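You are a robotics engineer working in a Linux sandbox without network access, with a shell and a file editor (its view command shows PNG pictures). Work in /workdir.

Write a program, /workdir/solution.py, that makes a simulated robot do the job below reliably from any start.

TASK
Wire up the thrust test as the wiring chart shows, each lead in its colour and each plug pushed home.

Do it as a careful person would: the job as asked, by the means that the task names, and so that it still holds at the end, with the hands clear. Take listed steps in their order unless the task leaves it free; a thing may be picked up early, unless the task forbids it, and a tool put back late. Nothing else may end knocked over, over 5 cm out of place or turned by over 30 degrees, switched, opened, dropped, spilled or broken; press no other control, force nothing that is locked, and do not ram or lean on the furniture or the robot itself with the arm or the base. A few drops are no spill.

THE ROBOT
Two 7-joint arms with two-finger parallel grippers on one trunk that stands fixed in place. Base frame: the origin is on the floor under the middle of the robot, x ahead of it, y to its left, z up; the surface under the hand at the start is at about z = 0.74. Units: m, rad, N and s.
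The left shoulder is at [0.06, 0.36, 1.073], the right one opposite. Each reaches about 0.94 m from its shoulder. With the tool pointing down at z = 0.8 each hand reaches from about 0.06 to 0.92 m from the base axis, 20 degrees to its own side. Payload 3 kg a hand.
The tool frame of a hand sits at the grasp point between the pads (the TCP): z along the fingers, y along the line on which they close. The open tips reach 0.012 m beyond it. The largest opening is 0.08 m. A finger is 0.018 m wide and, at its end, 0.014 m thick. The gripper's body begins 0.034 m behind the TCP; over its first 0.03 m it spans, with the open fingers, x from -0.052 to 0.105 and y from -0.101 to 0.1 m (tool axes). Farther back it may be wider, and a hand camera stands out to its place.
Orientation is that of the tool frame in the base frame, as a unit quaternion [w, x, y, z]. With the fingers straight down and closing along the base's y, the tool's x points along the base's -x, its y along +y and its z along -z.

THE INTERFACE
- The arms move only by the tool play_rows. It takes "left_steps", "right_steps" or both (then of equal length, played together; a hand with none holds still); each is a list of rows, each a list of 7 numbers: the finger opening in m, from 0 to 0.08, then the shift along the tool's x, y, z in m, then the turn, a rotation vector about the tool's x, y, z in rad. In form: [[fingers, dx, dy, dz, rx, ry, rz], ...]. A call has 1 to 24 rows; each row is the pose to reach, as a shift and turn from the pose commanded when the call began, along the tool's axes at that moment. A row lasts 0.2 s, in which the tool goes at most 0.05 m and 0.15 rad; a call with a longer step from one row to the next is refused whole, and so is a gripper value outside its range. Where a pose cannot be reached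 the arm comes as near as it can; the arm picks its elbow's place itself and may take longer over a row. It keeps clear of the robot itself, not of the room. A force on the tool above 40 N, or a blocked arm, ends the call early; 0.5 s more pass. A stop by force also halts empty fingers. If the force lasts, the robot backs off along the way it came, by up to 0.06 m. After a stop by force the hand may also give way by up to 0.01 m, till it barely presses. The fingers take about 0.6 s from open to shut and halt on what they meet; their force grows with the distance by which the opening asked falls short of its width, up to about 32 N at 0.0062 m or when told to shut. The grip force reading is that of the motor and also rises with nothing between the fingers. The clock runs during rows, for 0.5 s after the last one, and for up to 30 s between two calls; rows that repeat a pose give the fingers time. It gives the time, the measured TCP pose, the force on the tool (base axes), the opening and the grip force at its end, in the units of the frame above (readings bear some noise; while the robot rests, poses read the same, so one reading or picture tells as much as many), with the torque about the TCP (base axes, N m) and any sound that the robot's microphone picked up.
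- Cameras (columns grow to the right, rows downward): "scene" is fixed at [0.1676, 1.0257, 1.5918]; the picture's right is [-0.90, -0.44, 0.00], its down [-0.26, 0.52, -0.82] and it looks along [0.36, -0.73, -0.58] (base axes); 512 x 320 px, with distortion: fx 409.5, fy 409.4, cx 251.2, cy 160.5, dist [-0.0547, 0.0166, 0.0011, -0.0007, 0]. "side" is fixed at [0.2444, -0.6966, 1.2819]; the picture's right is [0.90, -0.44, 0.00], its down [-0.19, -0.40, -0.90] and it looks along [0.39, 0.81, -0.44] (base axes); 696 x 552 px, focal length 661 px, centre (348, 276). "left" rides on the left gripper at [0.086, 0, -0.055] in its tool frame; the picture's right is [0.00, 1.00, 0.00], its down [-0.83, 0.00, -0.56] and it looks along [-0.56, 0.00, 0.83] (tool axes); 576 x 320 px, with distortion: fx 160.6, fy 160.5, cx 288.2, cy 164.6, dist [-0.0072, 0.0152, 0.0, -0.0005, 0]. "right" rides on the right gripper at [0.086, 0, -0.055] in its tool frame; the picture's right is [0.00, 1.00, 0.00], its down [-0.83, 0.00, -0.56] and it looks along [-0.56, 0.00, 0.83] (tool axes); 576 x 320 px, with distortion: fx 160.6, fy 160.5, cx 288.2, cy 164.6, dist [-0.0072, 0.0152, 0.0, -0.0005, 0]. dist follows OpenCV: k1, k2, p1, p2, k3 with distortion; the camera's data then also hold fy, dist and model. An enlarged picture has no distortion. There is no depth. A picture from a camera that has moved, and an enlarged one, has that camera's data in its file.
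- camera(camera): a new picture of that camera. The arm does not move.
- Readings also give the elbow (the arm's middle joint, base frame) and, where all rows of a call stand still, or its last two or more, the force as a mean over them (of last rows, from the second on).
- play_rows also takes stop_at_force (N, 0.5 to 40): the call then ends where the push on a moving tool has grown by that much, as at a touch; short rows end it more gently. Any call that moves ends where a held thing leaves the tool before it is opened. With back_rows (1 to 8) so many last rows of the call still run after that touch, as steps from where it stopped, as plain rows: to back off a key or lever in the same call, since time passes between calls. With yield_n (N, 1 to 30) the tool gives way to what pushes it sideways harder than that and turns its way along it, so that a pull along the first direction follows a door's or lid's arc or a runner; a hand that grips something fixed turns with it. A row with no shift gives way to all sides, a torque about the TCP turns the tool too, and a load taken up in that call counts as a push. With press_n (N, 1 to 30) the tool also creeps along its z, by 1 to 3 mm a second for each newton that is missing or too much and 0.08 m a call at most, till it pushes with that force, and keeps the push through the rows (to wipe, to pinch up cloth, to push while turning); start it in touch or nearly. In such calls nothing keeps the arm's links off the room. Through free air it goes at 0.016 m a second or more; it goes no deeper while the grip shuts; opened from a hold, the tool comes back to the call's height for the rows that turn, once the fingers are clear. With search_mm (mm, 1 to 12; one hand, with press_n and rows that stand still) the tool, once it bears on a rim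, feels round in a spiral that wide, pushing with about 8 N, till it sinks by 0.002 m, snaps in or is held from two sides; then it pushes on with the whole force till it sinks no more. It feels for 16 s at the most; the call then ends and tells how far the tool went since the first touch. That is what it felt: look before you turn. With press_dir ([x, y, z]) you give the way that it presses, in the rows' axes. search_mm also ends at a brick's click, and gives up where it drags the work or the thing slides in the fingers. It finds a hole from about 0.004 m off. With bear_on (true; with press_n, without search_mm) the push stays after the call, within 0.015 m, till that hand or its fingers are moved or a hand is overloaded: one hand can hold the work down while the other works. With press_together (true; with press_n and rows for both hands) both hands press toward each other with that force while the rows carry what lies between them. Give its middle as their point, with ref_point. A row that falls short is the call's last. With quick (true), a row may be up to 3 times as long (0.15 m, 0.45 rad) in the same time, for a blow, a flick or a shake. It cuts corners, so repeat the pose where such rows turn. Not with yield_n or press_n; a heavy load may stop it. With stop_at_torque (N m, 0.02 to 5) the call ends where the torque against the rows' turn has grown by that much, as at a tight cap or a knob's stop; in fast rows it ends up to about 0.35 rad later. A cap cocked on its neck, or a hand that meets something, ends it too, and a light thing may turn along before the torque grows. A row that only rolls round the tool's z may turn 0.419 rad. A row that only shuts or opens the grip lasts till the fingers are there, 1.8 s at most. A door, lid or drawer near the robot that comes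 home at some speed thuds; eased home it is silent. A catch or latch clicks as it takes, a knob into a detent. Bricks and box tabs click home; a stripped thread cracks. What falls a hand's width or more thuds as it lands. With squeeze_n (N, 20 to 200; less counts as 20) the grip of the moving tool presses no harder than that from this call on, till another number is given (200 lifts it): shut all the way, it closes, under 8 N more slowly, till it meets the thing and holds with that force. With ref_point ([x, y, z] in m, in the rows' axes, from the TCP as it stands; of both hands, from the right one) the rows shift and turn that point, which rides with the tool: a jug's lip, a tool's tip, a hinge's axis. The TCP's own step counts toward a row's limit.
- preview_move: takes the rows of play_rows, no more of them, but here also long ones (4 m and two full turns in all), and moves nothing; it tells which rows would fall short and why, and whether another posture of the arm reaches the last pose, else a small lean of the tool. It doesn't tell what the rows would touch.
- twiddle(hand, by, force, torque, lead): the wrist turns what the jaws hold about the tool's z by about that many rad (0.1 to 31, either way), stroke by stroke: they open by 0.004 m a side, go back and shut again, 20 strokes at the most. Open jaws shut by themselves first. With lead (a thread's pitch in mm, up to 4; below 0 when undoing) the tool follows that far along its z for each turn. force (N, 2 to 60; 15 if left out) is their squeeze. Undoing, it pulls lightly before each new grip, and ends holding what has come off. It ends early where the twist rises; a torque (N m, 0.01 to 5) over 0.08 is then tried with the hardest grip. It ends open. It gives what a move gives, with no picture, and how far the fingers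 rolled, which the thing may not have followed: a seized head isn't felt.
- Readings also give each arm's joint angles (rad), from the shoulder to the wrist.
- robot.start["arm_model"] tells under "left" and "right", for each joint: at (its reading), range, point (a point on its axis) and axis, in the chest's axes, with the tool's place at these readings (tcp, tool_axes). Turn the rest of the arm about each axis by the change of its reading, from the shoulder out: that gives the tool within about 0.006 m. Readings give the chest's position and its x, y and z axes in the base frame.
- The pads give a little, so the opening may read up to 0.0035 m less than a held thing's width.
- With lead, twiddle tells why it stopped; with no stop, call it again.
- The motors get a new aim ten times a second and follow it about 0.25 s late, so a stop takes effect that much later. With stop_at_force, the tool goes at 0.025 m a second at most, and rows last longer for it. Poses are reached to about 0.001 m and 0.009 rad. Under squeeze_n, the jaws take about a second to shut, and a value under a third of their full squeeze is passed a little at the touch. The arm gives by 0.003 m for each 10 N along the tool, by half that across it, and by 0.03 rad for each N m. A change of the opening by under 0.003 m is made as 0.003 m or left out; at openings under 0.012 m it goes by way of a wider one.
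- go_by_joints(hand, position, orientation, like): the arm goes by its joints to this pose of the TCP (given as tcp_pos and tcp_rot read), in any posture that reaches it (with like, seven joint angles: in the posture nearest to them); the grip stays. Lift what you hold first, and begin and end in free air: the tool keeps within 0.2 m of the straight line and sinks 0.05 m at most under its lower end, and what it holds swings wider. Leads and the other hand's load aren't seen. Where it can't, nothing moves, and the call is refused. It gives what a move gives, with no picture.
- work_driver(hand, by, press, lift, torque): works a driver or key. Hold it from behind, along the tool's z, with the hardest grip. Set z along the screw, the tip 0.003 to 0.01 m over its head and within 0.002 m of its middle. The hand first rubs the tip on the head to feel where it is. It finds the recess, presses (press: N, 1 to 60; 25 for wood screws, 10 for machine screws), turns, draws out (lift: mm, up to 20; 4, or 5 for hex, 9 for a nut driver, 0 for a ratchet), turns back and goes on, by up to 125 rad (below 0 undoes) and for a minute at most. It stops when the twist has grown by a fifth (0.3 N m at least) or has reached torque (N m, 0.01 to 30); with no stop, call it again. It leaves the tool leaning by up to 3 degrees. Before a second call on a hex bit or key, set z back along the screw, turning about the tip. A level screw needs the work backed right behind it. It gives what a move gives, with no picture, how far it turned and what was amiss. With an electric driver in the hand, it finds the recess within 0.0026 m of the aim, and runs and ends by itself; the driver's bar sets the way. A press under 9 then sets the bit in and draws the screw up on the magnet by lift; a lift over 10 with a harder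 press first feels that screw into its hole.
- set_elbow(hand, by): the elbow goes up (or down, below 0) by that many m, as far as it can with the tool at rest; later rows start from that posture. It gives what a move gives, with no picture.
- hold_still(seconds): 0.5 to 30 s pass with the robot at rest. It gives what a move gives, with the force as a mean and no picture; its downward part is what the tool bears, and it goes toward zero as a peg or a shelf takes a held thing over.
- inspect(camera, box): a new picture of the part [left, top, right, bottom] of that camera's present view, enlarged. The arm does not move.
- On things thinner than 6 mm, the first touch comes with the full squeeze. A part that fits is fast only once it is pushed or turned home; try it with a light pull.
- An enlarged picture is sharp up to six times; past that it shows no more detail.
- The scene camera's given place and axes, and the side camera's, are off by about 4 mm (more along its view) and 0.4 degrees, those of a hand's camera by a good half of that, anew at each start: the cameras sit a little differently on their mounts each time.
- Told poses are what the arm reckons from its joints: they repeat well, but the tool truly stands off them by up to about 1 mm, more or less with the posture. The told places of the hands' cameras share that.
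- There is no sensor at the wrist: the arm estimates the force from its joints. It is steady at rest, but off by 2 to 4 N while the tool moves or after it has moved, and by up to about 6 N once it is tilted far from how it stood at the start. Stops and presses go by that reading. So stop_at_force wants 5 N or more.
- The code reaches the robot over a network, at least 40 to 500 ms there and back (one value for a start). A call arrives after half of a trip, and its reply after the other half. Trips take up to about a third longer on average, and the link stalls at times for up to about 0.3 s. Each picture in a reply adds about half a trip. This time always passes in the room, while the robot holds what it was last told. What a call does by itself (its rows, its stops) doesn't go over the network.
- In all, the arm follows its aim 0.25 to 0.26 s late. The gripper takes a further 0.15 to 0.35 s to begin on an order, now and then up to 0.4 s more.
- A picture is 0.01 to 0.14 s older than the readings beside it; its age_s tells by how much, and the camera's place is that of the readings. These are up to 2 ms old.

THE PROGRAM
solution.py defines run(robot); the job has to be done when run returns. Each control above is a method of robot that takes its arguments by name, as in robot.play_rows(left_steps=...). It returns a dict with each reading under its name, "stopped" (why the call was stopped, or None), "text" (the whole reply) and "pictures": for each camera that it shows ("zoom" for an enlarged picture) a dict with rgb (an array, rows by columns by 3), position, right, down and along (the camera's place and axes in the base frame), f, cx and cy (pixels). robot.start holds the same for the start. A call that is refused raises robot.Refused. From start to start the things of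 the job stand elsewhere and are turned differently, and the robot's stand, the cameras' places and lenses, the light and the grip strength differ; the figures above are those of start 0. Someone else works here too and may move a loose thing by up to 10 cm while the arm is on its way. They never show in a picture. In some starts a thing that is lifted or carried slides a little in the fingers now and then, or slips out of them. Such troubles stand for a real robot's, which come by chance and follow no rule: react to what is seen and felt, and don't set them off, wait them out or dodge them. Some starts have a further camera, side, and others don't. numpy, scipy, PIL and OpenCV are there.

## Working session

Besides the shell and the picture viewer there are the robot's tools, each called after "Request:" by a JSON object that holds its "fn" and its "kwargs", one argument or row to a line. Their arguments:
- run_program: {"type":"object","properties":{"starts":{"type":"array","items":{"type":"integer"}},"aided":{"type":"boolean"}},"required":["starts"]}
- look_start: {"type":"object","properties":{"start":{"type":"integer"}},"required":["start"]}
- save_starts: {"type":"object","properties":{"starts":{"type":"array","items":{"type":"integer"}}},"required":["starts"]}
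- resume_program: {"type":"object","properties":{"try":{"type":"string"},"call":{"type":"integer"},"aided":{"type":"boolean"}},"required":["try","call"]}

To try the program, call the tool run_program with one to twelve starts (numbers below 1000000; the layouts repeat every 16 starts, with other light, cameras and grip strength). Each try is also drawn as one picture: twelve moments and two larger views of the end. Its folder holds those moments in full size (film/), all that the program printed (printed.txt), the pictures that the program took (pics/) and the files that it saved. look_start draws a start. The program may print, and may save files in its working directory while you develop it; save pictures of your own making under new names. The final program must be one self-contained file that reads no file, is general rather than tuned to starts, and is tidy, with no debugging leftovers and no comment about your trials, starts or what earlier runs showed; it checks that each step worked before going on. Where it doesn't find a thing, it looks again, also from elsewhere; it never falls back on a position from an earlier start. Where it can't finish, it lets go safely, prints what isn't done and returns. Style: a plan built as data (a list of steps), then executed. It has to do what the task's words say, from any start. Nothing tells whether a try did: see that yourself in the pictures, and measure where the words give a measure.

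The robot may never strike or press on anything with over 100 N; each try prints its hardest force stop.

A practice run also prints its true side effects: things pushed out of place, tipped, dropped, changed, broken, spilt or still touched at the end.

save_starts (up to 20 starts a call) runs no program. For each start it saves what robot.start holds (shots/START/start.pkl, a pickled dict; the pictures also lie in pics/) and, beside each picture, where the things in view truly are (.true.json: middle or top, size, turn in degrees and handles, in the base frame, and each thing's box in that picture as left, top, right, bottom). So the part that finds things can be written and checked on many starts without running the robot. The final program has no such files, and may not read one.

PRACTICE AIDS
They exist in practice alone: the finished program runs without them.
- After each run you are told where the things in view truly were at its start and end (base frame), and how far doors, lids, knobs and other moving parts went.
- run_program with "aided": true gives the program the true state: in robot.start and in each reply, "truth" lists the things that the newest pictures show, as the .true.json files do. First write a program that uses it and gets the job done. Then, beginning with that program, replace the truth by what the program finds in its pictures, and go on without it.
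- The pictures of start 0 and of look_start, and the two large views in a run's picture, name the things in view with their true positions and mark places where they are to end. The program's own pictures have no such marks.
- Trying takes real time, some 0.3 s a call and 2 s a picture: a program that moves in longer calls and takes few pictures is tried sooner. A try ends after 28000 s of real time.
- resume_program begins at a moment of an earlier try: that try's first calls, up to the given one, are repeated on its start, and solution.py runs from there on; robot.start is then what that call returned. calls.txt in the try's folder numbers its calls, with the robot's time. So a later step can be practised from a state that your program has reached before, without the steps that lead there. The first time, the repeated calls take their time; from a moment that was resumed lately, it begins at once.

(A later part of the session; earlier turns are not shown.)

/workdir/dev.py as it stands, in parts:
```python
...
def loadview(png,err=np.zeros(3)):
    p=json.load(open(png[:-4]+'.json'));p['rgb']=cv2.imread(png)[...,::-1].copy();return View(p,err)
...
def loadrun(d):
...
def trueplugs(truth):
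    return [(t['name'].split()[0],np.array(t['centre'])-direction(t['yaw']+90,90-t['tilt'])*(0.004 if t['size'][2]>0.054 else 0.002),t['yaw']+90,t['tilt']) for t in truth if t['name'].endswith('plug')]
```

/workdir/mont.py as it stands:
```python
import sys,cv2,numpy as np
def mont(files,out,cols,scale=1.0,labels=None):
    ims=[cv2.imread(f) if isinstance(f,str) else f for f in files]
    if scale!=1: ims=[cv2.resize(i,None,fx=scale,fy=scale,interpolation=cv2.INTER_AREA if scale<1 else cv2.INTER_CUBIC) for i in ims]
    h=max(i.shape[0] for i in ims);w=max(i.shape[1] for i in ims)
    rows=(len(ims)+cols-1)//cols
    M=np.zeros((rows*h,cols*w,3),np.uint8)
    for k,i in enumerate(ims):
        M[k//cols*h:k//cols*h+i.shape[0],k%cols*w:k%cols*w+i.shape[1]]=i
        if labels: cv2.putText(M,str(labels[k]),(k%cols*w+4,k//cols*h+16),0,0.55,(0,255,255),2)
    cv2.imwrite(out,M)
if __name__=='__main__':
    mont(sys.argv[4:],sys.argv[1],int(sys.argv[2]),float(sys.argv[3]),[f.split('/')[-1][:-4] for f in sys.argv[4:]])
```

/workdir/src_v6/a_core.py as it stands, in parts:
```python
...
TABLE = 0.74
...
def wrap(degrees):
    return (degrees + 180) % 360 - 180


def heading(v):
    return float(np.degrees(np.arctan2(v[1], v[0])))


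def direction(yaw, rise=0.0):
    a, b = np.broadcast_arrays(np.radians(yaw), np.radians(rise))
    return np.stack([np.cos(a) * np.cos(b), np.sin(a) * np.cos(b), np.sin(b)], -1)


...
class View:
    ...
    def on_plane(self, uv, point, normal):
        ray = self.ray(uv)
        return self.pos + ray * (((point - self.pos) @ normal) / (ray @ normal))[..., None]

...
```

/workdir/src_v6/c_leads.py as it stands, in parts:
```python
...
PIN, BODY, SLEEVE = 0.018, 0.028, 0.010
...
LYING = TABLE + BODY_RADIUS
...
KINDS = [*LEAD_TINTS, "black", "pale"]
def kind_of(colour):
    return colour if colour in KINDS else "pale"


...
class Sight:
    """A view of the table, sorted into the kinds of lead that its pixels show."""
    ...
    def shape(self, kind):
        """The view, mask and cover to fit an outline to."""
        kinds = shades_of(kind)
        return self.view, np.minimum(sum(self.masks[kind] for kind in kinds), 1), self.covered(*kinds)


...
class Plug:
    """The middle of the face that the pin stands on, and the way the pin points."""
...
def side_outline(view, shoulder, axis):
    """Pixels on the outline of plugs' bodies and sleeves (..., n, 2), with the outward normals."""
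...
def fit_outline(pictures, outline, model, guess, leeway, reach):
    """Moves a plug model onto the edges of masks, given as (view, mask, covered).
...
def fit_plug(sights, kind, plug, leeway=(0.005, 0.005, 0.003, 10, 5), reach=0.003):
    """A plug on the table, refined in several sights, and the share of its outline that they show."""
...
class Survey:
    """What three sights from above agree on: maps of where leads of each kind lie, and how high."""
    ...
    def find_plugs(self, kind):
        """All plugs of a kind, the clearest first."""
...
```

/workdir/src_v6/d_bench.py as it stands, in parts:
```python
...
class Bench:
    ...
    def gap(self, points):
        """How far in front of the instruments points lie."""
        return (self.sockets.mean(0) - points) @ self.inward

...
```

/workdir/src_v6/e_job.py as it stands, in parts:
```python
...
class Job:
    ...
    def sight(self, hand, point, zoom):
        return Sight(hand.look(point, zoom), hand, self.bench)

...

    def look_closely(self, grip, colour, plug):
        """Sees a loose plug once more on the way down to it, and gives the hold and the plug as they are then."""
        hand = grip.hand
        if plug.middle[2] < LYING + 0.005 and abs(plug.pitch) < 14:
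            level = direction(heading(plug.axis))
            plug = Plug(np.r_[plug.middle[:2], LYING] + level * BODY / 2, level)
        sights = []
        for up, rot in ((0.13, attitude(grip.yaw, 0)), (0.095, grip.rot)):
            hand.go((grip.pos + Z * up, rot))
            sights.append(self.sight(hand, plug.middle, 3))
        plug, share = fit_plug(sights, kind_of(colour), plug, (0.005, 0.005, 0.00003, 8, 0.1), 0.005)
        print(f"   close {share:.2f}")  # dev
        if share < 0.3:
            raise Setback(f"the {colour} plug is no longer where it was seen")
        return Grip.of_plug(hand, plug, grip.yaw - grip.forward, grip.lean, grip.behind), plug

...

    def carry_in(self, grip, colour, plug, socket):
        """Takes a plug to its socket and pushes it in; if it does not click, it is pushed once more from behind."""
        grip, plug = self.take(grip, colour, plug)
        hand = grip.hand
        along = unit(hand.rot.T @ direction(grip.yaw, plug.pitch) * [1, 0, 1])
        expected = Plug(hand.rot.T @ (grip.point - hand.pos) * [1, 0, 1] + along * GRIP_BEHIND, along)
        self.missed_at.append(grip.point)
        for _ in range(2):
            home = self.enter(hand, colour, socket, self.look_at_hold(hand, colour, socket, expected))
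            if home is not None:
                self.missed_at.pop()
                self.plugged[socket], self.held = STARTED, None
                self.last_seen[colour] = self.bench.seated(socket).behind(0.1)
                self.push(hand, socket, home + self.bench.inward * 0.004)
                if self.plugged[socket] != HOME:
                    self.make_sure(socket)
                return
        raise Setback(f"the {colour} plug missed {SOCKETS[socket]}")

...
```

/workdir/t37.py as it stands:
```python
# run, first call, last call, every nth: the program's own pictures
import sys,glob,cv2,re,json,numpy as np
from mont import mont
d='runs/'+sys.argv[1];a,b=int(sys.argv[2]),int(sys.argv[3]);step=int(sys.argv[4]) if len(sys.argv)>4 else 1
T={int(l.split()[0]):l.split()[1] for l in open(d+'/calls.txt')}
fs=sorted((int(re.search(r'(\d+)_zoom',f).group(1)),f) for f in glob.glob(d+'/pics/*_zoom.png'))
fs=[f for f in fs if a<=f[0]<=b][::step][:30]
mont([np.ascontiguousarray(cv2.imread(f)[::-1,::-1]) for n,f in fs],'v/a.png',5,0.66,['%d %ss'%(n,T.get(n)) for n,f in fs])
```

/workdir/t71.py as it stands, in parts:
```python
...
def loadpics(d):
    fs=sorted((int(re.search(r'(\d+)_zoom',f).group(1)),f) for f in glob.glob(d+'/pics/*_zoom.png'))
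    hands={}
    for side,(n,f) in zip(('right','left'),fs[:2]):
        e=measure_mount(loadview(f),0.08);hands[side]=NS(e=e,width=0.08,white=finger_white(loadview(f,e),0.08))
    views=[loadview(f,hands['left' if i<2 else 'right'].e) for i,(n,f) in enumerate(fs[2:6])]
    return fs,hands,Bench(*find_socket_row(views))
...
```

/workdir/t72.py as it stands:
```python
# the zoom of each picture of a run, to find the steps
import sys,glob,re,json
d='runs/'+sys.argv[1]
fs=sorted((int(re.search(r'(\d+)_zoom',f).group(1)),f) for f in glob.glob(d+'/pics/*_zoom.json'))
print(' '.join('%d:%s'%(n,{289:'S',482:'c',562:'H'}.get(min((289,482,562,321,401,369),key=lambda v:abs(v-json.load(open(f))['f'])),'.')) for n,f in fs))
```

View /workdir/v/a.png

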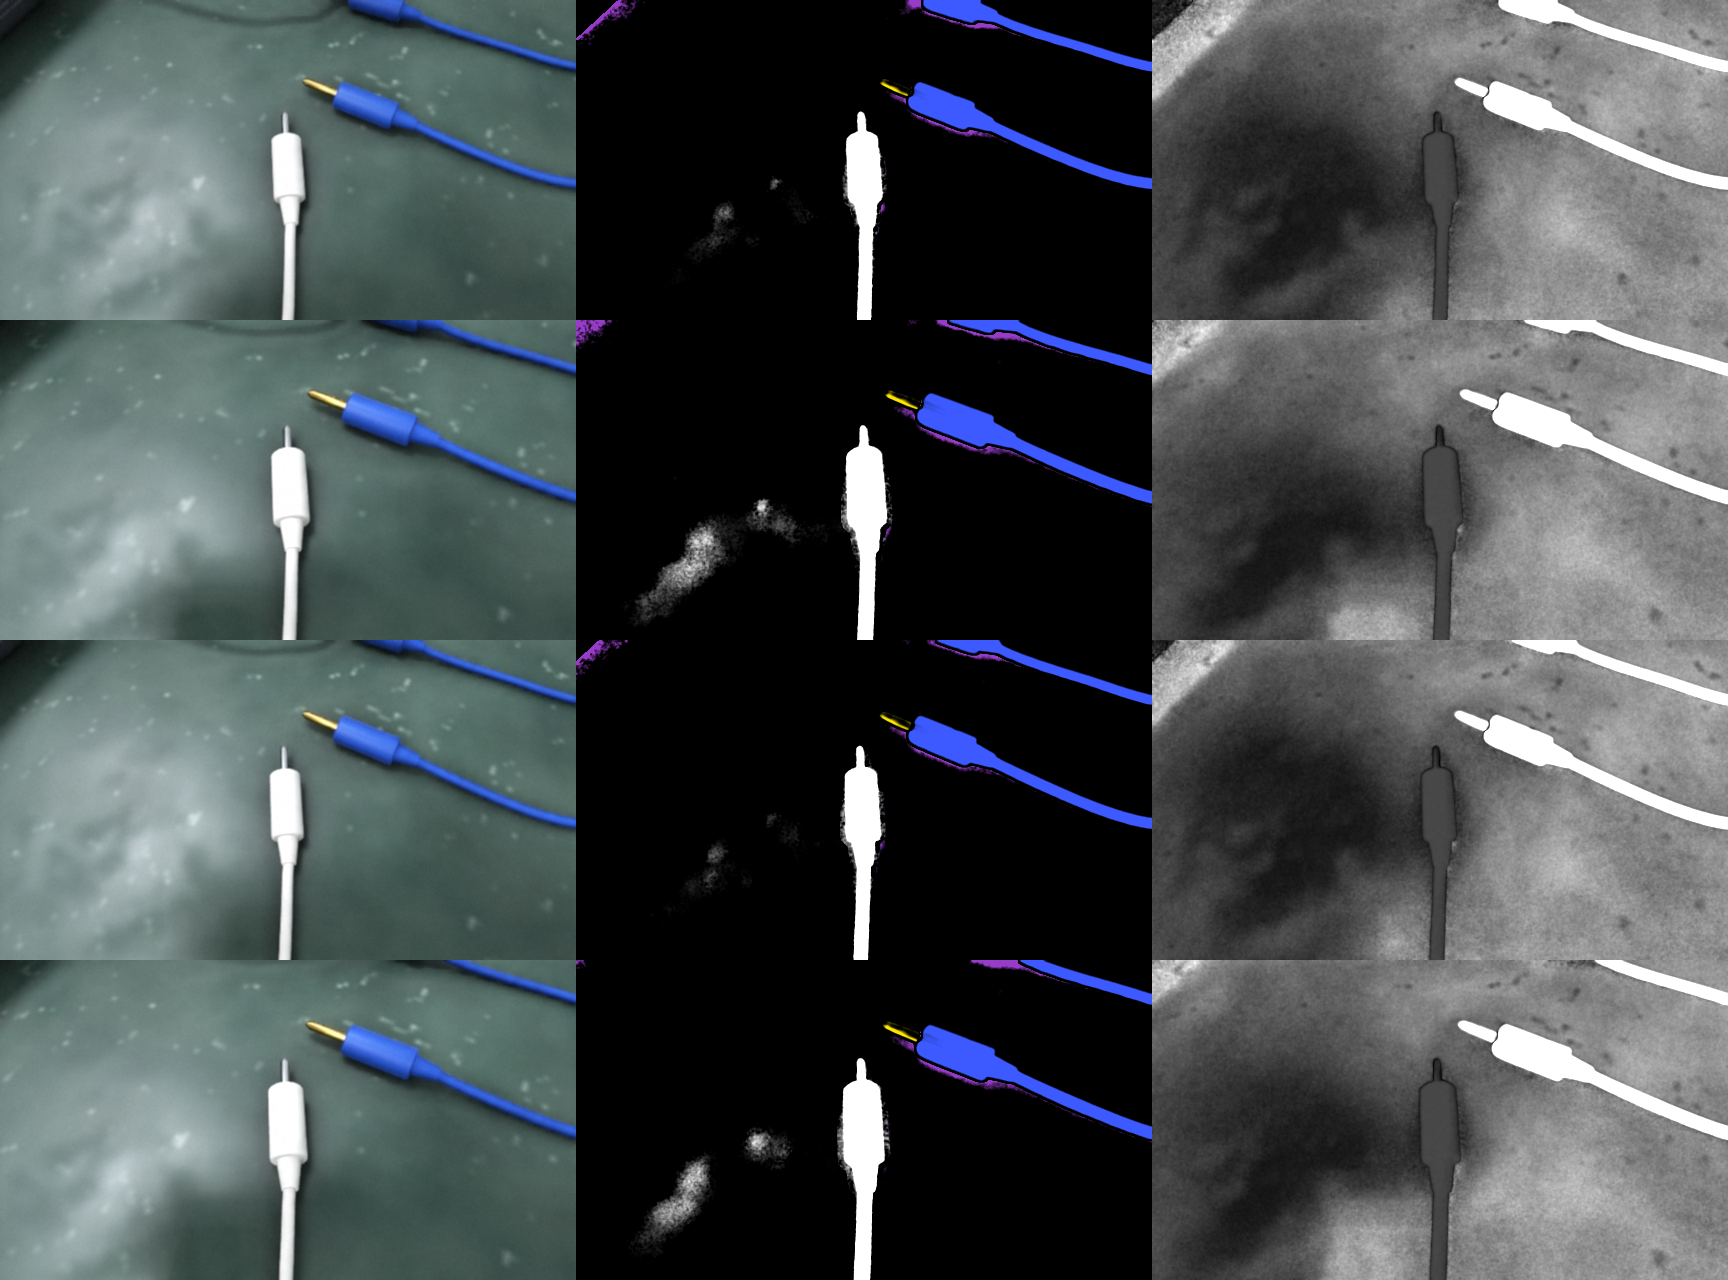

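```bash
cd /workdir && ls runs/*/log.pkl | wc -l; ls runs/*/log.pkl | tail -32 | tr '\n' ' '; cat > t74.py <<'EOF'
# close looks: with and without a blur allowance
from t71 import *
def wide_outline(view, shoulder, axis, blur):
    uv, normals = side_outline(view, shoulder, axis)
    return uv + blur * normals, normals
def fit_plug2(sights, kind, plug, leeway=(0.005, 0.005, 0.003, 10, 5), reach=0.003, b0=0.3, bl=0.7):
    def model(p):
        axis = direction(p[3], p[4])
        return p[:3] + axis * BODY / 2, axis, p[5]
    pictures = [sight.shape(kind) for sight in sights]
    guess = [*plug.middle, heading(plug.axis), plug.pitch, b0]
    numbers, share = fit_outline(pictures, wide_outline, model, guess, np.r_[leeway, bl], reach)
    return Plug(*model(numbers)[:2]), share, numbers[5]
LW=(0.005, 0.005, 0.00003, 8, 0.1)
if __name__=='__main__':
  fs,hands,B=loadpics('runs/032_start3024');F=dict(fs);h=hands['right']
  for a,b in ((322,324),(335,337),(347,349),(293,295),(370,372)):
    S=[Sight(loadview(F[n],h.e),h,B) for n in (a,b)];v=S[0].view
    m=v.on_plane(v.size/2,Z*LYING,Z);ax=direction(heading(v.tool_rot[:,1])-90)
    p=Plug(m+ax*BODY/2,ax)
    p1,s1=fit_plug(S,'pale',p,LW,0.005);p2,s2,bl=fit_plug2(S,'pale',p,LW,0.005)
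    print(a,m,p1.middle,round(heading(p1.axis),1),round(s1,2),p2.middle,round(heading(p2.axis),1),round(s2,2),round(bl,2))
EOF
python3 t74.py
```

```text
58
runs/015_start3/log.pkl runs/015_start5/log.pkl runs/016_start19/log.pkl runs/016_start22/log.pkl runs/016_start24/log.pkl runs/016_start25/log.pkl runs/016_start26/log.pkl runs/016_start27/log.pkl runs/016_start28/log.pkl runs/016_start29/log.pkl runs/017_start24/log.pkl runs/017_start30/log.pkl runs/017_start31/log.pkl runs/017_start33/log.pkl runs/017_start34/log.pkl runs/017_start36/log.pkl runs/019_start43/log.pkl runs/019_start45/log.pkl runs/019_start50/log.pkl runs/019_start52/log.pkl runs/020_start37/log.pkl runs/020_start47/log.pkl runs/020_start49/log.pkl runs/020_start58/log.pkl runs/020_start61/log.pkl runs/020_start68/log.pkl runs/022_start58/log.pkl runs/022_start65/log.pkl runs/022_start66/log.pkl runs/022_start74/log.pkl runs/022_start79/log.pkl runs/022_start84/log.pkl 322 [ 0.5897 -0.0559  0.7465] [ 0.5876 -0.0524  0.7465] -59.5 0.4 [ 0.5875 -0.0518  0.7465] -60.0 0.76 1.61
335 [ 0.5869 -0.0551  0.7465] [ 0.5876 -0.0522  0.7465] -59.8 0.36 [ 0.5874 -0.052   0.7465] -60.2 0.65 1.54
347 [ 0.5882 -0.0551  0.7465] [ 0.5878 -0.0527  0.7465] -60.1 0.45 [ 0.5877 -0.0522  0.7465] -60.1 0.6 1.45
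293 [0.5756 0.0029 0.7465] [0.5776 0.0037 0.7465] 2.0 0.44 [0.5771 0.0036 0.7465] 2.1 0.6 0.84
370 [ 0.6297 -0.0037  0.7465] [ 0.6304 -0.0029  0.7465] -9.2 0.65 [ 0.6302 -0.0028  0.7465] -9.2 0.65 0.45
```

```bash
cd /workdir && cat > t75.py <<'EOF'
from t74 import *
out=[]
for d in sys.argv[1:]:
    log,calls,B,sight=loadrun(d)
    L=[l for l in log if 'look_closely' in l['stack']]
    for a,b in zip(L[::2],L[1::2]):
        S=[sight(a),sight(b)];v=S[0].view
        m=v.on_plane(v.size/2,Z*LYING,Z)
        T=[t for t in trueplugs(b['truth']) if np.linalg.norm((t[1]-m)[:2])<0.012 and t[1][2]<0.749]
        if not T: continue
        n,tp,ty,_=T[0];kind=kind_of(n)
        yaw=heading(v.tool_rot[:,1])-90
        ty=ty if abs(wrap(ty-yaw))<90 or 'carry_in' not in a['stack'] else ty+180
        ax=direction(ty+3);p=Plug(np.r_[tp[:2]+[0.001,-0.001],LYING]+ax*BODY/2,ax)
        p1,s1=fit_plug(S,kind,p,LW,0.005);p2,s2,bl=fit_plug2(S,kind,p,LW,0.005)
        ax=direction(ty);e=lambda p:[(p.middle-tp)@ax*1000,(p.middle-tp)@np.cross(Z,ax)*1000,wrap(heading(p.axis)-ty)]
        out.append((d,a['n'],n,*e(p1),s1,*e(p2),s2,bl))
    del log
pickle.dump(out,open('/tmp/t75_%s.pkl'%sys.argv[1][-5:].replace('/','_'),'wb'))
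for n in ('black','green','red','yellow','white'):
    a=np.array([o[3:] for o in out if o[2]==n]);print(n,len(a),'\n mean',a.mean(0).round(2),'\n std ',a.std(0).round(2),'\n min ',a.min(0).round(2))
EOF
(timeout 560 python3 t75.py runs/022_start* runs/019_start* > /tmp/o1 2>&1 &) ; timeout 560 python3 t75.py runs/020_start* runs/017_start3* > /tmp/o2 2>&1; sleep 5; cat /tmp/o1 /tmp/o2
```

```text
black 29 
 mean [-0.26 -0.08 -0.02  0.66 -0.32 -0.08  0.    0.68  0.26] 
 std  [1.85 0.47 0.51 0.16 1.86 0.47 0.48 0.15 0.18] 
 min  [-2.86 -1.14 -0.78  0.28 -2.62 -1.13 -0.83  0.29 -0.09]
green 32 
 mean [ 0.05 -0.04 -0.18  0.73 -0.03 -0.04 -0.17  0.75  0.24] 
 std  [1.14 0.64 0.36 0.08 1.01 0.64 0.35 0.08 0.29] 
 min  [-2.21 -1.21 -0.87  0.38 -2.23 -1.27 -0.88  0.39 -0.41]
red 65 
 mean [ 0.47 -0.19  0.35  0.52  0.44 -0.17  0.2   0.52  0.63] 
 std  [3.5  0.62 4.41 0.2  2.99 0.61 4.16 0.2  0.72] 
 min  [ -7.16  -1.38 -30.82   0.14  -5.84  -1.25 -30.77   0.16  -0.27]
yellow 34 
 mean [-0.55  0.04 -0.2   0.7  -0.64  0.04 -0.16  0.72  0.31] 
 std  [0.99 0.62 0.42 0.07 0.94 0.62 0.42 0.07 0.35] 
 min  [-2.61 -1.35 -1.37  0.49 -2.58 -1.35 -1.33  0.49 -0.32]
white 28 
 mean [-0.32 -0.37  0.14  0.59 -0.47 -0.46  0.22  0.69  0.91] 
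 std  [0.95 0.7  0.33 0.11 0.92 0.74 0.37 0.13 0.65] 
 min  [-2.58 -2.26 -0.74  0.39 -2.78 -2.24 -0.82  0.34  0.13]
black 35 
 mean [-0.16 -0.13 -0.19  0.72 -0.24 -0.13 -0.18  0.74  0.27] 
 std  [0.8  0.5  0.66 0.06 0.8  0.5  0.68 0.06 0.2 ] 
 min  [-2.23 -1.63 -2.6   0.62 -2.28 -1.61 -2.61  0.62 -0.19]
green 39 
 mean [-0.41 -0.12 -0.29  0.68 -0.48 -0.12 -0.28  0.69  0.16] 
 std  [2.29 0.54 0.57 0.18 2.21 0.54 0.53 0.18 0.29] 
 min  [-7.57 -1.25 -2.11  0.26 -7.37 -1.25 -1.93  0.25 -0.46]
red 29 
 mean [ 0.39 -0.07  0.97  0.64  0.34 -0.07  1.04  0.66  0.23] 
 std  [1.98 0.54 2.47 0.12 1.88 0.54 2.42 0.12 0.24] 
 min  [-4.55 -1.17 -1.68  0.29 -4.32 -1.2  -1.23  0.3  -0.29]
yellow 36 
 mean [-0.25  0.07 -0.51  0.71 -0.34  0.07 -0.5   0.74  0.33] 
 std  [0.99 0.67 0.93 0.07 0.96 0.67 0.94 0.06 0.3 ] 
 min  [-2.62 -1.08 -5.21  0.54 -2.61 -1.09 -5.27  0.57 -0.15]
white 44 
 mean [ 0.13 -0.26 -0.36  0.59 -0.01 -0.26 -0.39  0.74  0.76] 
 std  [1.61 0.57 2.26 0.1  1.67 0.56 2.17 0.09 0.32] 
 min  [ -2.6   -1.22 -14.32   0.35  -2.92  -1.25 -14.26   0.46  -0.32]
```

```bash
cd /workdir && python3 t72.py 030_start3012; echo; python3 t72.py 030_start3018
```

```text
3:. 7:. 9:c 11:c 15:c 16:c 20:. 22:. 24:. 27:. 29:. 32:. 38:. 40:. 42:. 45:. 47:. 50:. 53:. 56:S 58:S 61:S 63:S 66:S 68:S 72:S 75:S 77:S 80:S 82:S 85:S 87:S 90:S 92:S 108:S 110:S 112:S 127:S 129:S 131:S 146:S 148:S 150:S 164:S 166:S 169:S 184:S 186:S 188:S 202:S 204:S 206:S 221:S 223:S 225:S 228:c 231:c 236:H 250:S 252:S 254:S 257:c 259:c 273:S 275:S 277:S 280:c 282:c 288:H 302:S 304:S 306:S 319:S 321:S 323:S 326:c 328:c 342:S 345:S 347:S 350:c 352:c 357:H 372:S 374:S 376:S 379:c 381:c 393:S 395:S 397:S 400:c 402:c 408:H 419:S 421:S 423:S 425:S 427:S 430:S 432:S 434:S 436:S 439:c 441:c 446:H 460:S 462:S 464:S 467:c 469:c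 481:S 483:S 485:S 489:c 491:c 497:H 509:S 511:S 513:S 516:S 519:S 521:S 525:c 527:c 532:H 547:S 549:S 551:S 555:c 557:c 562:S 564:S 566:S 570:c 572:c 584:S 586:S 588:S 591:c 593:c 599:H 615:S 617:S 619:S 622:c 624:c 630:H 643:S 645:S 647:S 650:c 652:c 657:H 671:S 673:S 675:S 677:S 679:S 681:S 684:c 686:c 691:H 705:S 707:S 709:S 712:c 714:c 720:H 733:S 735:S 737:S 739:S 741:S 743:S 747:c 749:c 754:H 768:S 770:S 772:S 775:c 777:c 789:S 791:S 793:S 796:c 798:c 804:H 817:c 819:c 821:c 823:c 825:c 827:c 829:c 831:c 833:c 835:c 837:c 839:c 841:c 843:c 846:c 848:c 850:c 852:c 854:c 856:c 858:c 860:c 862:c 864:c 867:c 869:c 871:c 873:c

3:. 7:. 10:c 11:c 15:c 16:c 20:. 22:. 24:. 27:. 29:. 31:. 38:. 41:. 43:. 45:. 48:. 50:. 54:. 56:S 59:S 61:S 64:S 66:S 68:S 73:S 76:S 78:S 81:S 83:S 85:S 88:S 90:S 92:S 108:S 110:S 112:S 127:S 129:S 132:S 146:S 148:S 150:S 166:S 168:S 170:S 184:S 186:S 188:S 191:S 193:S 195:S 210:S 212:S 214:S 217:c 220:c 225:H 241:S 243:S 245:S 248:c 250:c 263:S 265:S 267:S 270:c 272:c 278:H 293:S 295:S 297:S 300:S 302:S 304:S 308:c 310:c 316:H 332:S 334:S 336:S 339:c 341:c 353:S 355:S 357:S 361:c 364:c 369:H 385:S 387:S 389:S 391:S 393:S 395:S 398:S 400:S 402:S 406:c 408:c 421:S 423:S 425:S 430:c 432:c 437:H 453:S 455:S 457:S 460:c 462:c 474:S 476:S 478:S 482:c 484:c 489:H 504:S 506:S 508:S 511:S 513:S 515:S 520:c 522:c 527:H 542:S 544:S 546:S 549:c 551:c 564:S 566:S 568:S 571:c 573:c 578:H 594:S 596:S 598:S 601:c 603:c 608:H 622:S 624:S 626:S 629:c 631:c 643:S 645:S 647:S 650:c 653:c 658:H 670:S 672:S 674:S 676:S 678:S 680:S 683:c 685:c 691:H 704:S 706:S 708:S 712:c 714:c 720:H 733:S 735:S 737:S 739:S 741:S 743:S 748:c 750:c 763:S 765:S 767:S 771:c 773:c 778:H 795:S 797:S 799:S 802:c 804:c 816:S 818:S 821:S 824:c 826:c 831:H 843:c 845:c 847:c 849:c 851:c 853:c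 855:c 857:c 859:c 861:c 863:c 865:c 867:c 869:c 871:c 874:c 877:c 879:c 881:c 883:c 885:c 887:c 889:c 891:c 893:c 895:c 897:c 899:c
```

```bash
cd /workdir && python3 t37.py 030_start3018 733 831 && cp v/a.png v/b.png; python3 t37.py 030_start3012 525 600; for n in 555 557 562; do cat runs/030_start3012/pics/${n}_zoom.json; echo; done
```

```text
{"position": [0.6491, -0.0887, 0.9387], "right": [0.864, -0.5036, 0.0044], "down": [-0.4178, -0.7118, 0.5646], "along": [-0.2812, -0.4897, -0.8253], "f": 479.5, "cx": 285.2, "cy": 229.0, "age_s": 0.032}
{"position": [0.6553, -0.0759, 0.867], "right": [0.8664, -0.4994, -0.0012], "down": [-0.2771, -0.4827, 0.8309], "along": [-0.4155, -0.7195, -0.5565], "f": 481.4, "cx": 285.2, "cy": 281.7, "age_s": 0.017}
{"position": [0.5245, -0.0752, 1.0591], "right": [0.0014, 1.0, -0.0031], "down": [0.9259, -0.0002, 0.3777], "along": [0.3777, -0.0035, -0.9259], "f": 290.6, "cx": 352.5, "cy": 235.8, "age_s": 0.017}
```

View /workdir/v/b.png

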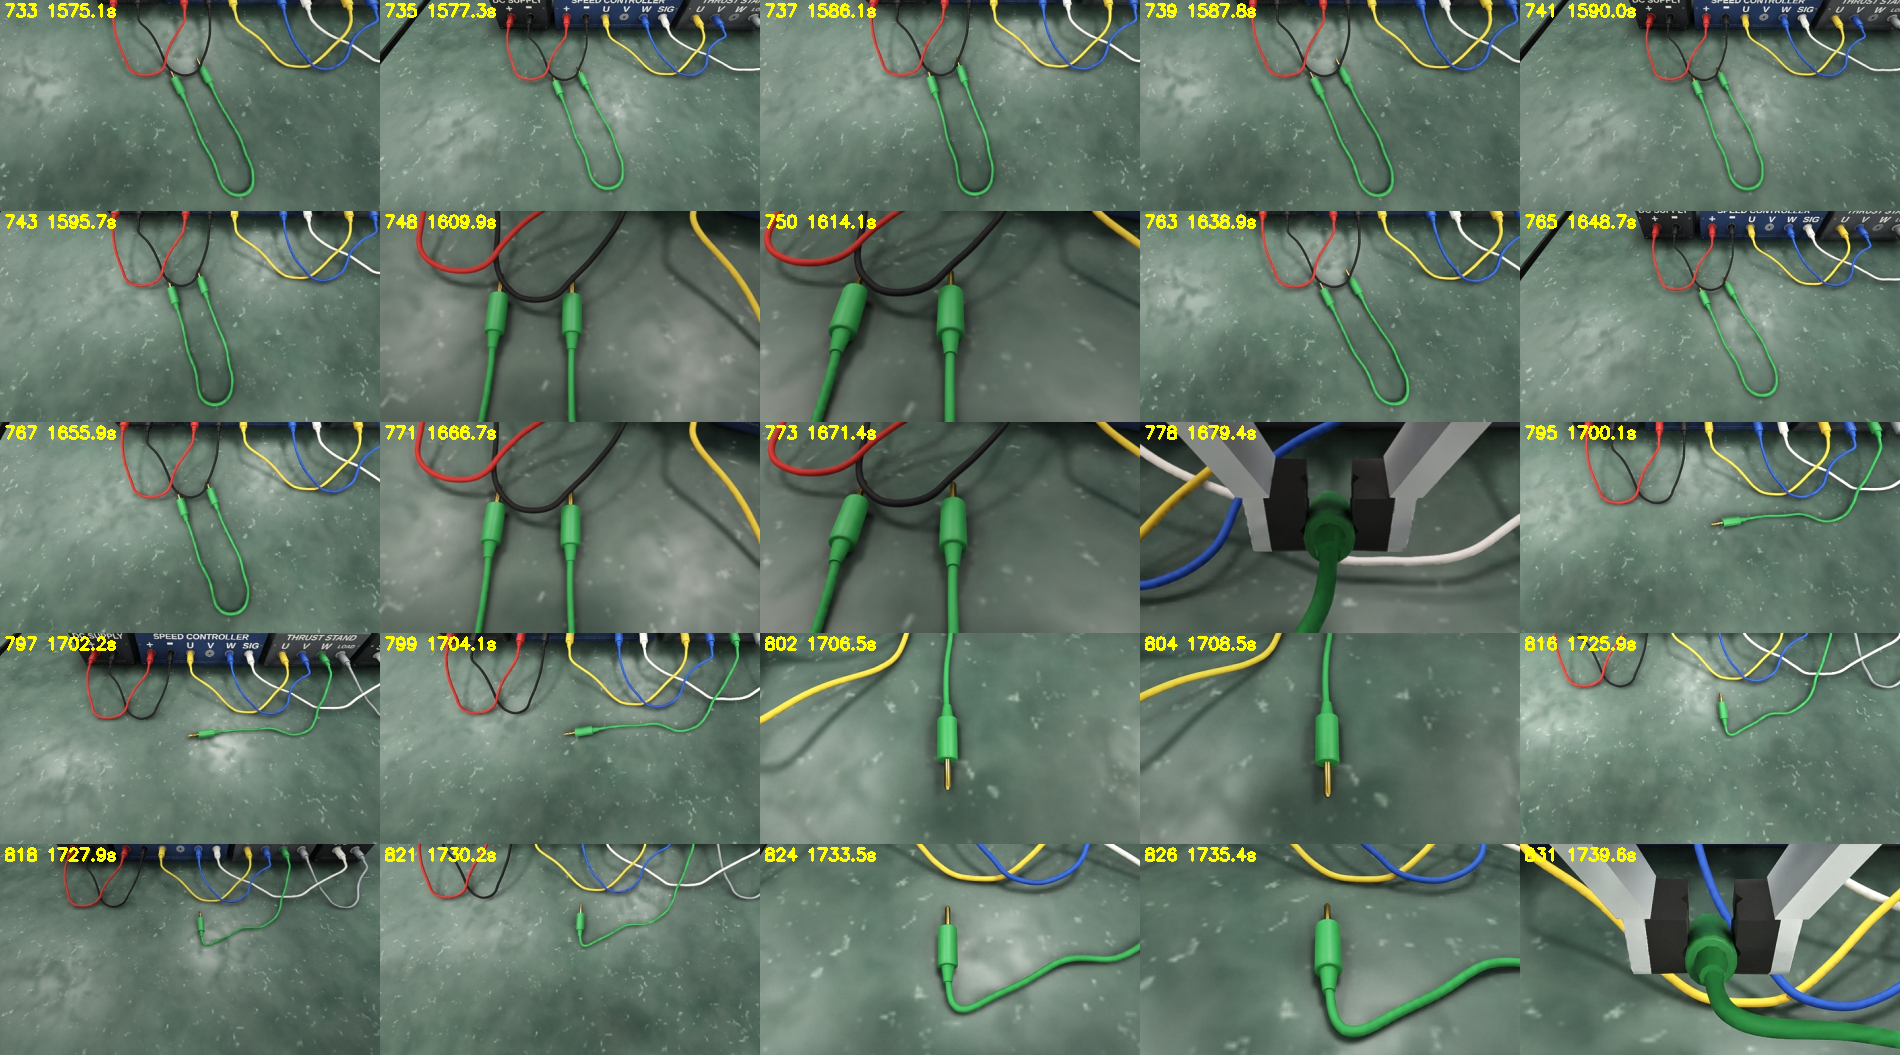

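View /workdir/v/a.png

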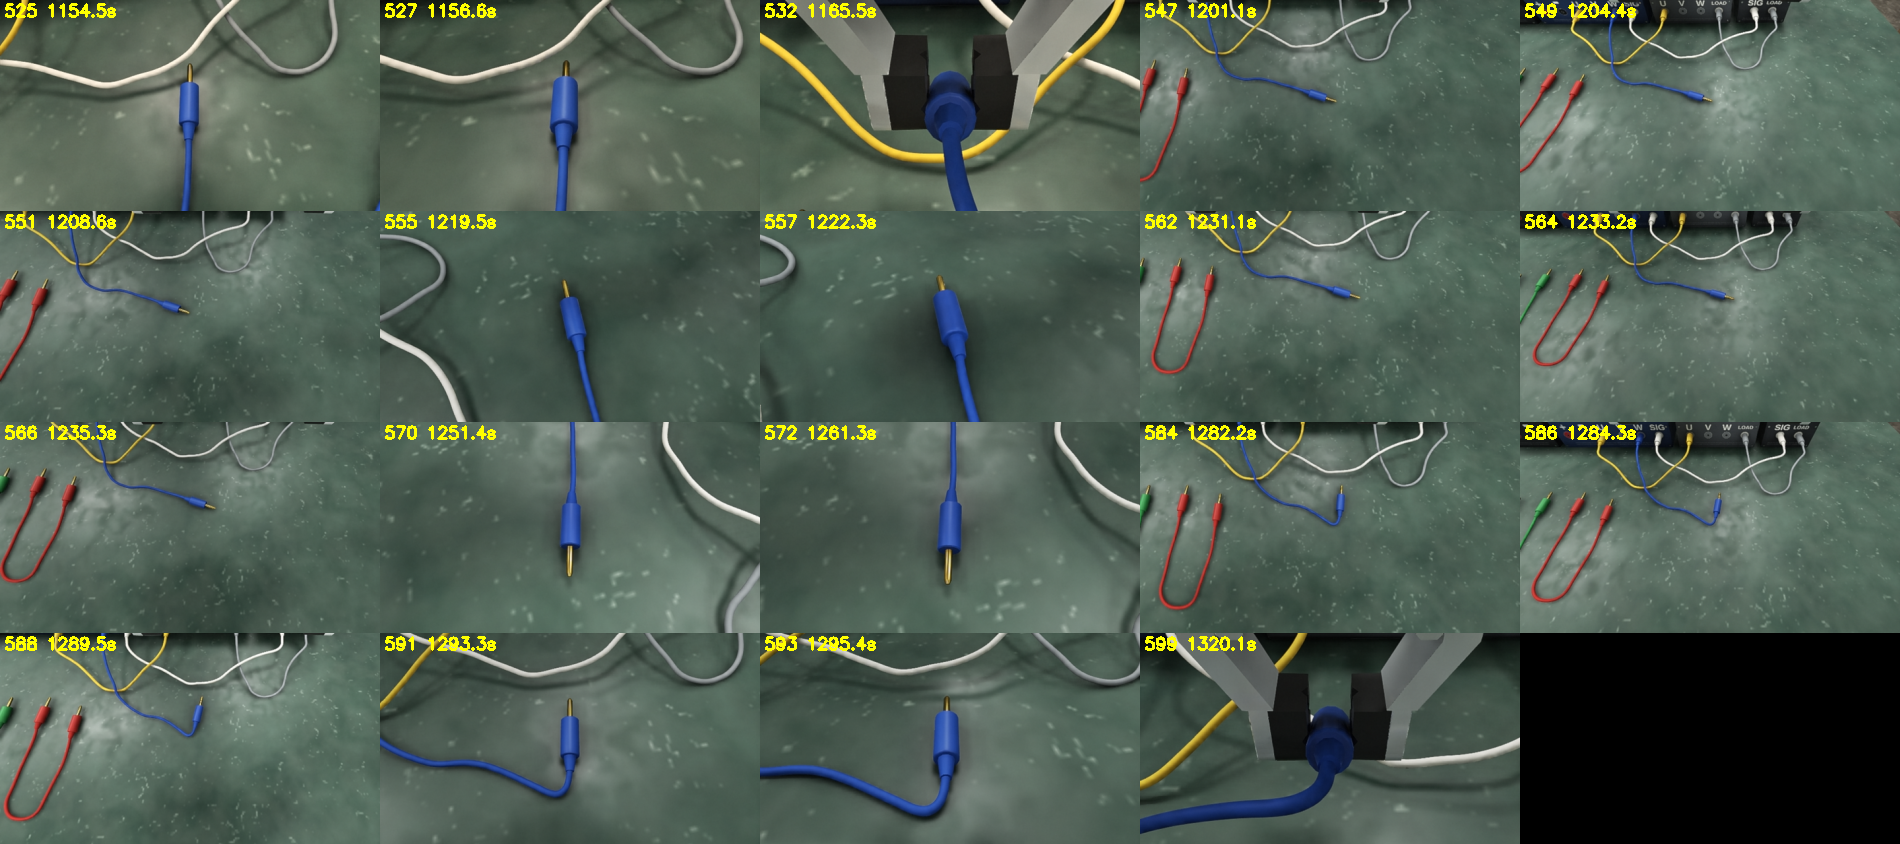

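```bash
cd /workdir && cat src/b_panel.py src/d_bench.py; cat ed.py
```

```text
# ---------------------------------------------------------------- the camera's mount

# The seam between a dark pad and its light finger in the tool frame, y counted from the pad's face.
PAD_SEAM = np.array([(0.0094, 0.0092, 0.0071), (0.0094, 0.0092, -0.0068),
                     (0.0094, 0.0078, -0.0068), (-0.0086, 0.0078, -0.0068)])


def peak_offsets(profiles, offsets):
    """For each row of profiles: the offset of its highest value, between the samples, and that value."""
    best = np.clip(np.argmax(profiles, 1), 1, profiles.shape[1] - 2)
    a, b, c = (profiles[np.arange(len(best)), best + k] for k in (-1, 0, 1))
    between = np.clip((a - c) / np.minimum(2 * (a - 2 * b + c), -1e-9), -1, 1)
    return offsets[best] + between * (offsets[1] - offsets[0]), b


def measure_mount(view, width):
    """How far the camera sits off its told place in the tool frame, from a picture of the open fingers."""
    grey = cv2.GaussianBlur(view.rgb.mean(2), (0, 0), 1.0)
    points, normals = [], []
    for sign in (1, -1):
        seam = (PAD_SEAM + Y * width / 2) * [1, sign, 1] @ view.tool_rot.T + view.tool_pos
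        for a, b, shares in zip(seam, seam[1:], (np.linspace(0.1, 0.85, 14), [0.5], np.linspace(0.12, 0.85, 14))):
            du, dv = unit(view.project(b) - view.project(a))
            points += [a + (b - a) * share for share in shares]
            normals += [np.array([dv, -du]) * sign] * len(shares)
    points, normals = np.array(points), np.array(normals)

    def seen(error):
        return view.project(points - (error @ view.tool_rot.T)[..., None, :])

    grid = np.mgrid[-12:13, -8:9, -10:11].reshape(3, -1).T * 0.001
    uv = seen(grid)
    contrast = np.log((sample(grey, uv + 3 * normals) + 10) / (sample(grey, uv - 3 * normals) + 10))
    error = grid[np.argmax(np.minimum(contrast, 1.0).mean(1))]
    offsets = np.arange(-5, 5.1, 0.5)
    for _ in range(3):
        uv = seen(error)
        profiles = sample(grey, uv[:, None] + offsets[:, None] * normals[:, None])
        edges = uv + peak_offsets(np.gradient(profiles, axis=1), offsets)[0][:, None] * normals
        fit = least_squares(lambda e: np.sum((seen(e) - edges) * normals, 1), error,
                            x_scale=1e-3, loss="soft_l1", f_scale=0.4)
        error = fit.x
    if np.mean(np.abs(fit.fun) < 1.0) < 0.8:
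        raise Setback("the fingers' seams were not seen clearly")
    return error


# ---------------------------------------------------------------- the sockets

# Each instrument with its sockets from left to right, and the way from the first socket of all to its first.
INSTRUMENTS = [("supply", ["+", "-"], 0.0), ("controller", ["+", "-", "U", "V", "W", "SIG"], 0.124),
               ("stand", ["U", "V", "W", "LOAD"], 0.412), ("console", ["SIG", "LOAD"], 0.626)]
SOCKET_PITCH = 0.043
SOCKET_HEIGHT = 0.04
RING_RADIUS = 0.01
SOCKETS = [f"{name} {label}" for name, labels, _ in INSTRUMENTS for label in labels]
SOCKET_WAY = np.array([way + k * SOCKET_PITCH for _, labels, way in INSTRUMENTS for k in range(len(labels))])


def ring_likeness(grey, radius):
    """How well the edges around each pixel follow a circle of that radius."""
    grey = cv2.GaussianBlur(grey, (0, 0), 0.8)
    gx, gy = cv2.Sobel(grey, -1, 1, 0) / 8, cv2.Sobel(grey, -1, 0, 1) / 8
    power = gx * gx + gy * gy + 4
    reach = int(radius * 1.3) + 1
    v, u = np.mgrid[-reach:reach + 1, -reach:reach + 1]
    band = np.exp(-((np.hypot(u, v) - radius) / (0.09 * radius)) ** 2)
    turn = 2 * np.arctan2(v, u)
    return (cv2.filter2D((gx * gx - gy * gy) / power, -1, np.float32(band * np.cos(turn)))
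            + cv2.filter2D(2 * gx * gy / power, -1, np.float32(band * np.sin(turn)))) / band.sum()


def find_socket_row(views):
    """The rough places of all sockets and the heading in which a plug goes in, from views of the whole row."""
    xs, top, res, columns = np.arange(0.62, 0.94, 0.004), 0.7, 0.001, 1300
    likeness = np.zeros((len(xs), columns))
    for view in views:
        for k, x in enumerate(xs):
            rgb, shown = view.rectify(np.array([x, top, TABLE + SOCKET_HEIGHT + 16 * res]),
                                      -Y * res, -Z * res, columns, 33)
            found = ring_likeness(rgb.mean(2), RING_RADIUS / res) * shown.all(0)
            likeness[k] = np.maximum(likeness[k], found[15:18].max(0))
    likeness = ndimage.maximum_filter(likeness, (3, 9))
    way = SOCKET_WAY - SOCKET_WAY.mean()
    best = (0.0,)
    for yaw in np.arange(-12, 12.1, 0.5):
        rows = np.round(way * np.sin(np.radians(yaw)) / 0.004).astype(int)
        cols = np.round(way * np.cos(np.radians(yaw)) / res).astype(int)
        total = sum(ndimage.shift(likeness, (-r, -c), order=0) for r, c in zip(rows, cols))
        total = ndimage.uniform_filter(total, (3, 9)) / len(way)
        k, column = np.unravel_index(np.argmax(total), total.shape)
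        best = max(best, (total[k, column], yaw, xs[k], top - column * res))
    if best[0] < 0.36:
        raise Setback("the row of sockets was not found")
    _, yaw, x, y = best
    return np.array([x, y, TABLE + SOCKET_HEIGHT]) + way[:, None] * direction(yaw - 90), yaw


def find_ring(view, near, yaw, within=0.008):
    """The pixel at the middle of the socket ring that lies near a place, or None."""
    res, across = 0.0004, direction(yaw - 90)
    half = int((RING_RADIUS * 1.4 + within) / res)
    origin = near + (Z - across) * half * res
    rgb, shown = view.rectify(origin, across * res, -Z * res, 2 * half + 1, 2 * half + 1)
    grey = rgb.mean(2)
    edge = half - int(within / res)
    likeness = ring_likeness(grey, 0.96 * RING_RADIUS / res)[edge:-edge, edge:-edge]
    middle = np.array(np.unravel_index(np.argmax(likeness), likeness.shape)[::-1], float) + edge
    angles = np.linspace(0, 2 * np.pi, 72, endpoint=False)
    spokes = np.stack([np.cos(angles), np.sin(angles)], 1)
    radii = RING_RADIUS / res + np.arange(-4, 4.1, 0.25)
    grey = cv2.GaussianBlur(grey, (0, 0), 0.8)
    for _ in range(2):
        uv = middle + spokes[:, None] * radii[:, None]
        rim, strength = peak_offsets(-np.gradient(sample(grey, uv), 0.25, axis=1), radii)
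        fit = least_squares(lambda p: p[0] + spokes @ p[1:] - rim, [np.median(rim), 0, 0], loss="cauchy", f_scale=0.3)
        middle += fit.x[1:]
    good = (np.abs(fit.fun) < 0.7) & (strength > 2) & (sample(np.float32(shown), uv[:, -1]) > 0.99)
    if good.mean() < 0.7 or abs(fit.x[0] * res / RING_RADIUS - 1) > 0.1:
        return None
    return view.project(origin + (middle[0] * across - middle[1] * Z) * res)


def fit_instrument(sightings, rough, yaw):
    """The places of an instrument's sockets, from sightings (socket number, view, pixel)."""
    way = (np.arange(len(rough)) - (len(rough) - 1) / 2) * SOCKET_PITCH

    def places(p):
        return p[:3] + way[:, None] * direction(p[3] - 90)

    def misfit(p):
        errors = [(view.project(places(p)[k]) - uv) * np.linalg.norm(p[:3] - view.pos) / view.f / 0.0002
                  for k, view, uv in sightings]
        return np.concatenate([*errors, [(p[3] - yaw) / 0.5]])

    if len({k for k, _, _ in sightings}) < 2 or len(sightings) < 3:
        raise Setback("too few sockets were seen")
    fit = least_squares(misfit, [*rough.mean(0), yaw], x_scale=[1e-3, 1e-3, 1e-3, 1], loss="soft_l1")
    if np.median(np.abs(fit.fun)) > 2.5:
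        raise Setback("the sockets' pictures do not agree")
    return places(fit.x)


# ---------------------------------------------------------------- the chart

# Logarithms of red over green and of blue over green, and of the brightness against white paper.
WIRE_TINTS = {"red": (1.45, 0.0, -0.95), "black": (0.0, 0.0, -1.9), "yellow": (0.2, -1.2, -0.35),
              "green": (-0.95, -0.65, -0.95), "blue": (-0.65, 0.75, -0.85), "white": (0.0, 0.0, -0.05),
              "grey": (0.0, 0.05, -0.5)}
COLOURS = list(WIRE_TINTS)


def tint(rgb):
    log = np.log(np.asarray(rgb) + 8)
    return np.stack([log[..., 0] - log[..., 1], log[..., 2] - log[..., 1], np.log(np.mean(rgb, -1) + 8)], -1)


def find_terminals(grey):
    """The chart's row of white terminal dots from left to right (the camera is upside down)."""
    least_light = cv2.GaussianBlur(grey, (0, 0), 0.7)
    best = (0.0,)
    for radius in np.arange(3.5, 8.1, 0.5):
        v, u = np.mgrid[:grey.shape[0], :grey.shape[1]]
        pixels = np.stack([u, v], -1).astype(np.float32)

        def around(share, degrees):
            return np.array([sample(least_light, pixels + direction(a)[:2] * radius * share) for a in degrees])

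        inside = np.minimum(around(0.65, range(0, 360, 45)).min(0), least_light)
        score = cv2.GaussianBlur(inside - around(1.4, range(-30, 211, 30)).max(0), (0, 0), 0.8)
        v, u = np.nonzero((score == ndimage.maximum_filter(score, 9)) & (score > 12))
        dots, weights = np.stack([u, v], 1).astype(float), score[v, u]
        for a in dots:
            for b in dots[dots[:, 0] > a[0] + 20 * radius]:
                along = unit(b - a)
                near = np.nonzero(np.abs((dots - a) @ [-along[1], along[0]]) < 2.0)[0]
                near = near[np.argsort(-weights[near])[:len(SOCKETS)]]
                if len(near) == len(SOCKETS) and weights[near].sum() > best[0]:
                    best = (weights[near].sum(), dots[near][np.argsort(-dots[near, 0])])
    if not best[0]:
        raise Setback("the chart's terminals were not found")
    return best[1]


def read_chart(view):
    """For each colour, the numbers of the two sockets that the chart joins with it."""
    dots = find_terminals(view.rgb.min(2))
    gaps = np.linalg.norm(np.diff(dots, axis=0), axis=1)
    pitch = np.median(gaps)
    between_instruments = np.diff(SOCKET_WAY) > 1.2 * SOCKET_PITCH
    if np.any((gaps > 1.3 * pitch) != between_instruments):
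        raise Setback("the chart's terminals do not match the instruments")
    across = unit(dots[0] - dots[-1])
    down = np.array([across[1], -across[0]])
    stems = dots[:, None] + down * pitch * np.linspace(0.8, 1.25, 7)[:, None]
    paper = np.percentile(sample(view.rgb, stems + across * pitch / 2).reshape(-1, 3), 70, axis=0)
    strips = tint(np.median(sample(view.rgb, stems[:, :, None] + across * np.linspace(-0.8, 0.8, 5)[:, None]), (1, 2)))
    cost = np.linalg.norm((strips - tint(paper))[:, None] - np.repeat(list(WIRE_TINTS.values()), 2, 0), axis=2)
    terminals, wires = linear_sum_assignment(cost)
    chosen = cost[:, wires]
    swapped = chosen + chosen.T - np.diag(chosen)[:, None] - np.diag(chosen)
    if swapped[wires[:, None] // 2 != wires // 2].min() < 0.1:
        raise Setback("the chart's colours were not clear")
    return {colour: tuple(int(t) for t in terminals[wires // 2 == k]) for k, colour in enumerate(COLOURS)}


# ---------------------------------------------------------------- the bench

def hand_points(opening):
    """Points on the hand's lower edges and corners, in the tool frame."""
    profiles = [([(-0.025, -0.034), (-0.031, -0.046), (-0.031, -0.1)], 0.101),
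                ([(0.025, -0.034), (0.031, -0.046), (0.031, -0.1)], 0.101),
                ([(-0.04, -0.047), (-0.052, -0.047), (-0.052, -0.06), (-0.052, -0.082)], 0.035),
                ([(0.096, -0.049), (0.105, -0.068), (0.09, -0.09)], 0.02),
                ([(-0.009, 0.012), (0.009, 0.012)], opening / 2 + 0.014),
                ([(-0.011, -0.015), (0.011, -0.015)], opening / 2 + 0.024)]
    return np.array([(x, y, z) for corners, half in profiles for x, z in corners for y in np.linspace(-half, half, 7)])


@dataclass
class Bench:
    """The row of instruments: the sockets' places and the heading in which plugs go in."""
    sockets: np.ndarray
    yaw: float

    @property
    def inward(self):
        return direction(self.yaw)

    @property
    def leftward(self):
        return direction(self.yaw + 90)

    def gap(self, points):
        """How far in front of the instruments points lie."""
        return (self.sockets.mean(0) - points) @ self.inward

    def left(self, points):
        """How far left of the row's middle points lie."""
        return (points - self.sockets.mean(0)) @ self.leftward

    def place(self, gap, left, z):
        return (self.sockets.mean(0) - self.inward * gap + self.leftward * left) * [1, 1, 0] + Z * z

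    def seated(self, socket):
        return Plug(self.sockets[socket], self.inward)

    def room(self, pos, rot, opening):
        """How far a hand that comes straight down to a pose stays off the instruments and the plugs in them."""
        points = hand_points(opening) @ rot.T + pos
        gap, height = self.gap(points), points[:, 2] - TABLE
        return min(np.maximum(gap, height - 0.108).min(), np.maximum(gap - BODY, height - 0.045).min())


def sub(f,a,b):
    s=open(f).read();assert s.count(a)==1,(f,a,s.count(a));open(f,'w').write(s.replace(a,b))
def between(f,a,b,new):
    s=open(f).read();i=s.index(a);j=s.index(b,i);open(f,'w').write(s[:i]+new+s[j:])
A,B,C,D,E=['src/'+n+'.py' for n in('a_core','b_panel','c_leads','d_bench','e_job')]
```

```bash
cd /workdir && cat > t76.py <<'EOF'
# surveys of logged runs: plugs found with and without the blur allowance
from t74 import *
import dev
old=dev.fit_plug
def new(*a): return fit_plug2(*a)[:2]
out=[]
for d in sys.argv[2:]:
    log,calls,B,sight=loadrun(d)
    L=[l for l in log if l['stack'][2]=='survey']
    for i in range(0,len(L)-2,6):
        S_=[sight(l) for l in L[i:i+3]];v=S_[1].view
        c=v.on_plane(v.size/2,Z*TABLE,Z);dev.fit_plug=old;S=Survey(S_,c,(0.4,0.48))
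        dev.fit_plug=new;P={k:S.find_plugs(k) for k in KINDS}
        T=trueplugs(L[i+2]['truth'])
        out.append((d,L[i]['n'],T,*[{k:[(p.middle,heading(p.axis),B.gap(p.shoulder)) for p in Q[k]] for k in KINDS} for Q in (S.plugs,P)]))
    pickle.dump(out,open(sys.argv[1],'wb'));del log
EOF
export OMP_NUM_THREADS=1 OPENBLAS_NUM_THREADS=1
(timeout 570 python3 t76.py /tmp/a.pkl runs/022_start* runs/019_start* > /tmp/o1 2>&1 &) ; timeout 570 python3 t76.py /tmp/b.pkl runs/020_start* runs/017_start3* > /tmp/o2 2>&1; sleep 5; cat /tmp/o1 /tmp/o2; ls -la /tmp/a.pkl /tmp/b.pkl
```

```text
-rw-r--r-- 1 agent agent 271791 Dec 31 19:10 /tmp/a.pkl
-rw-r--r-- 1 agent agent 278436 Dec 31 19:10 /tmp/b.pkl
```

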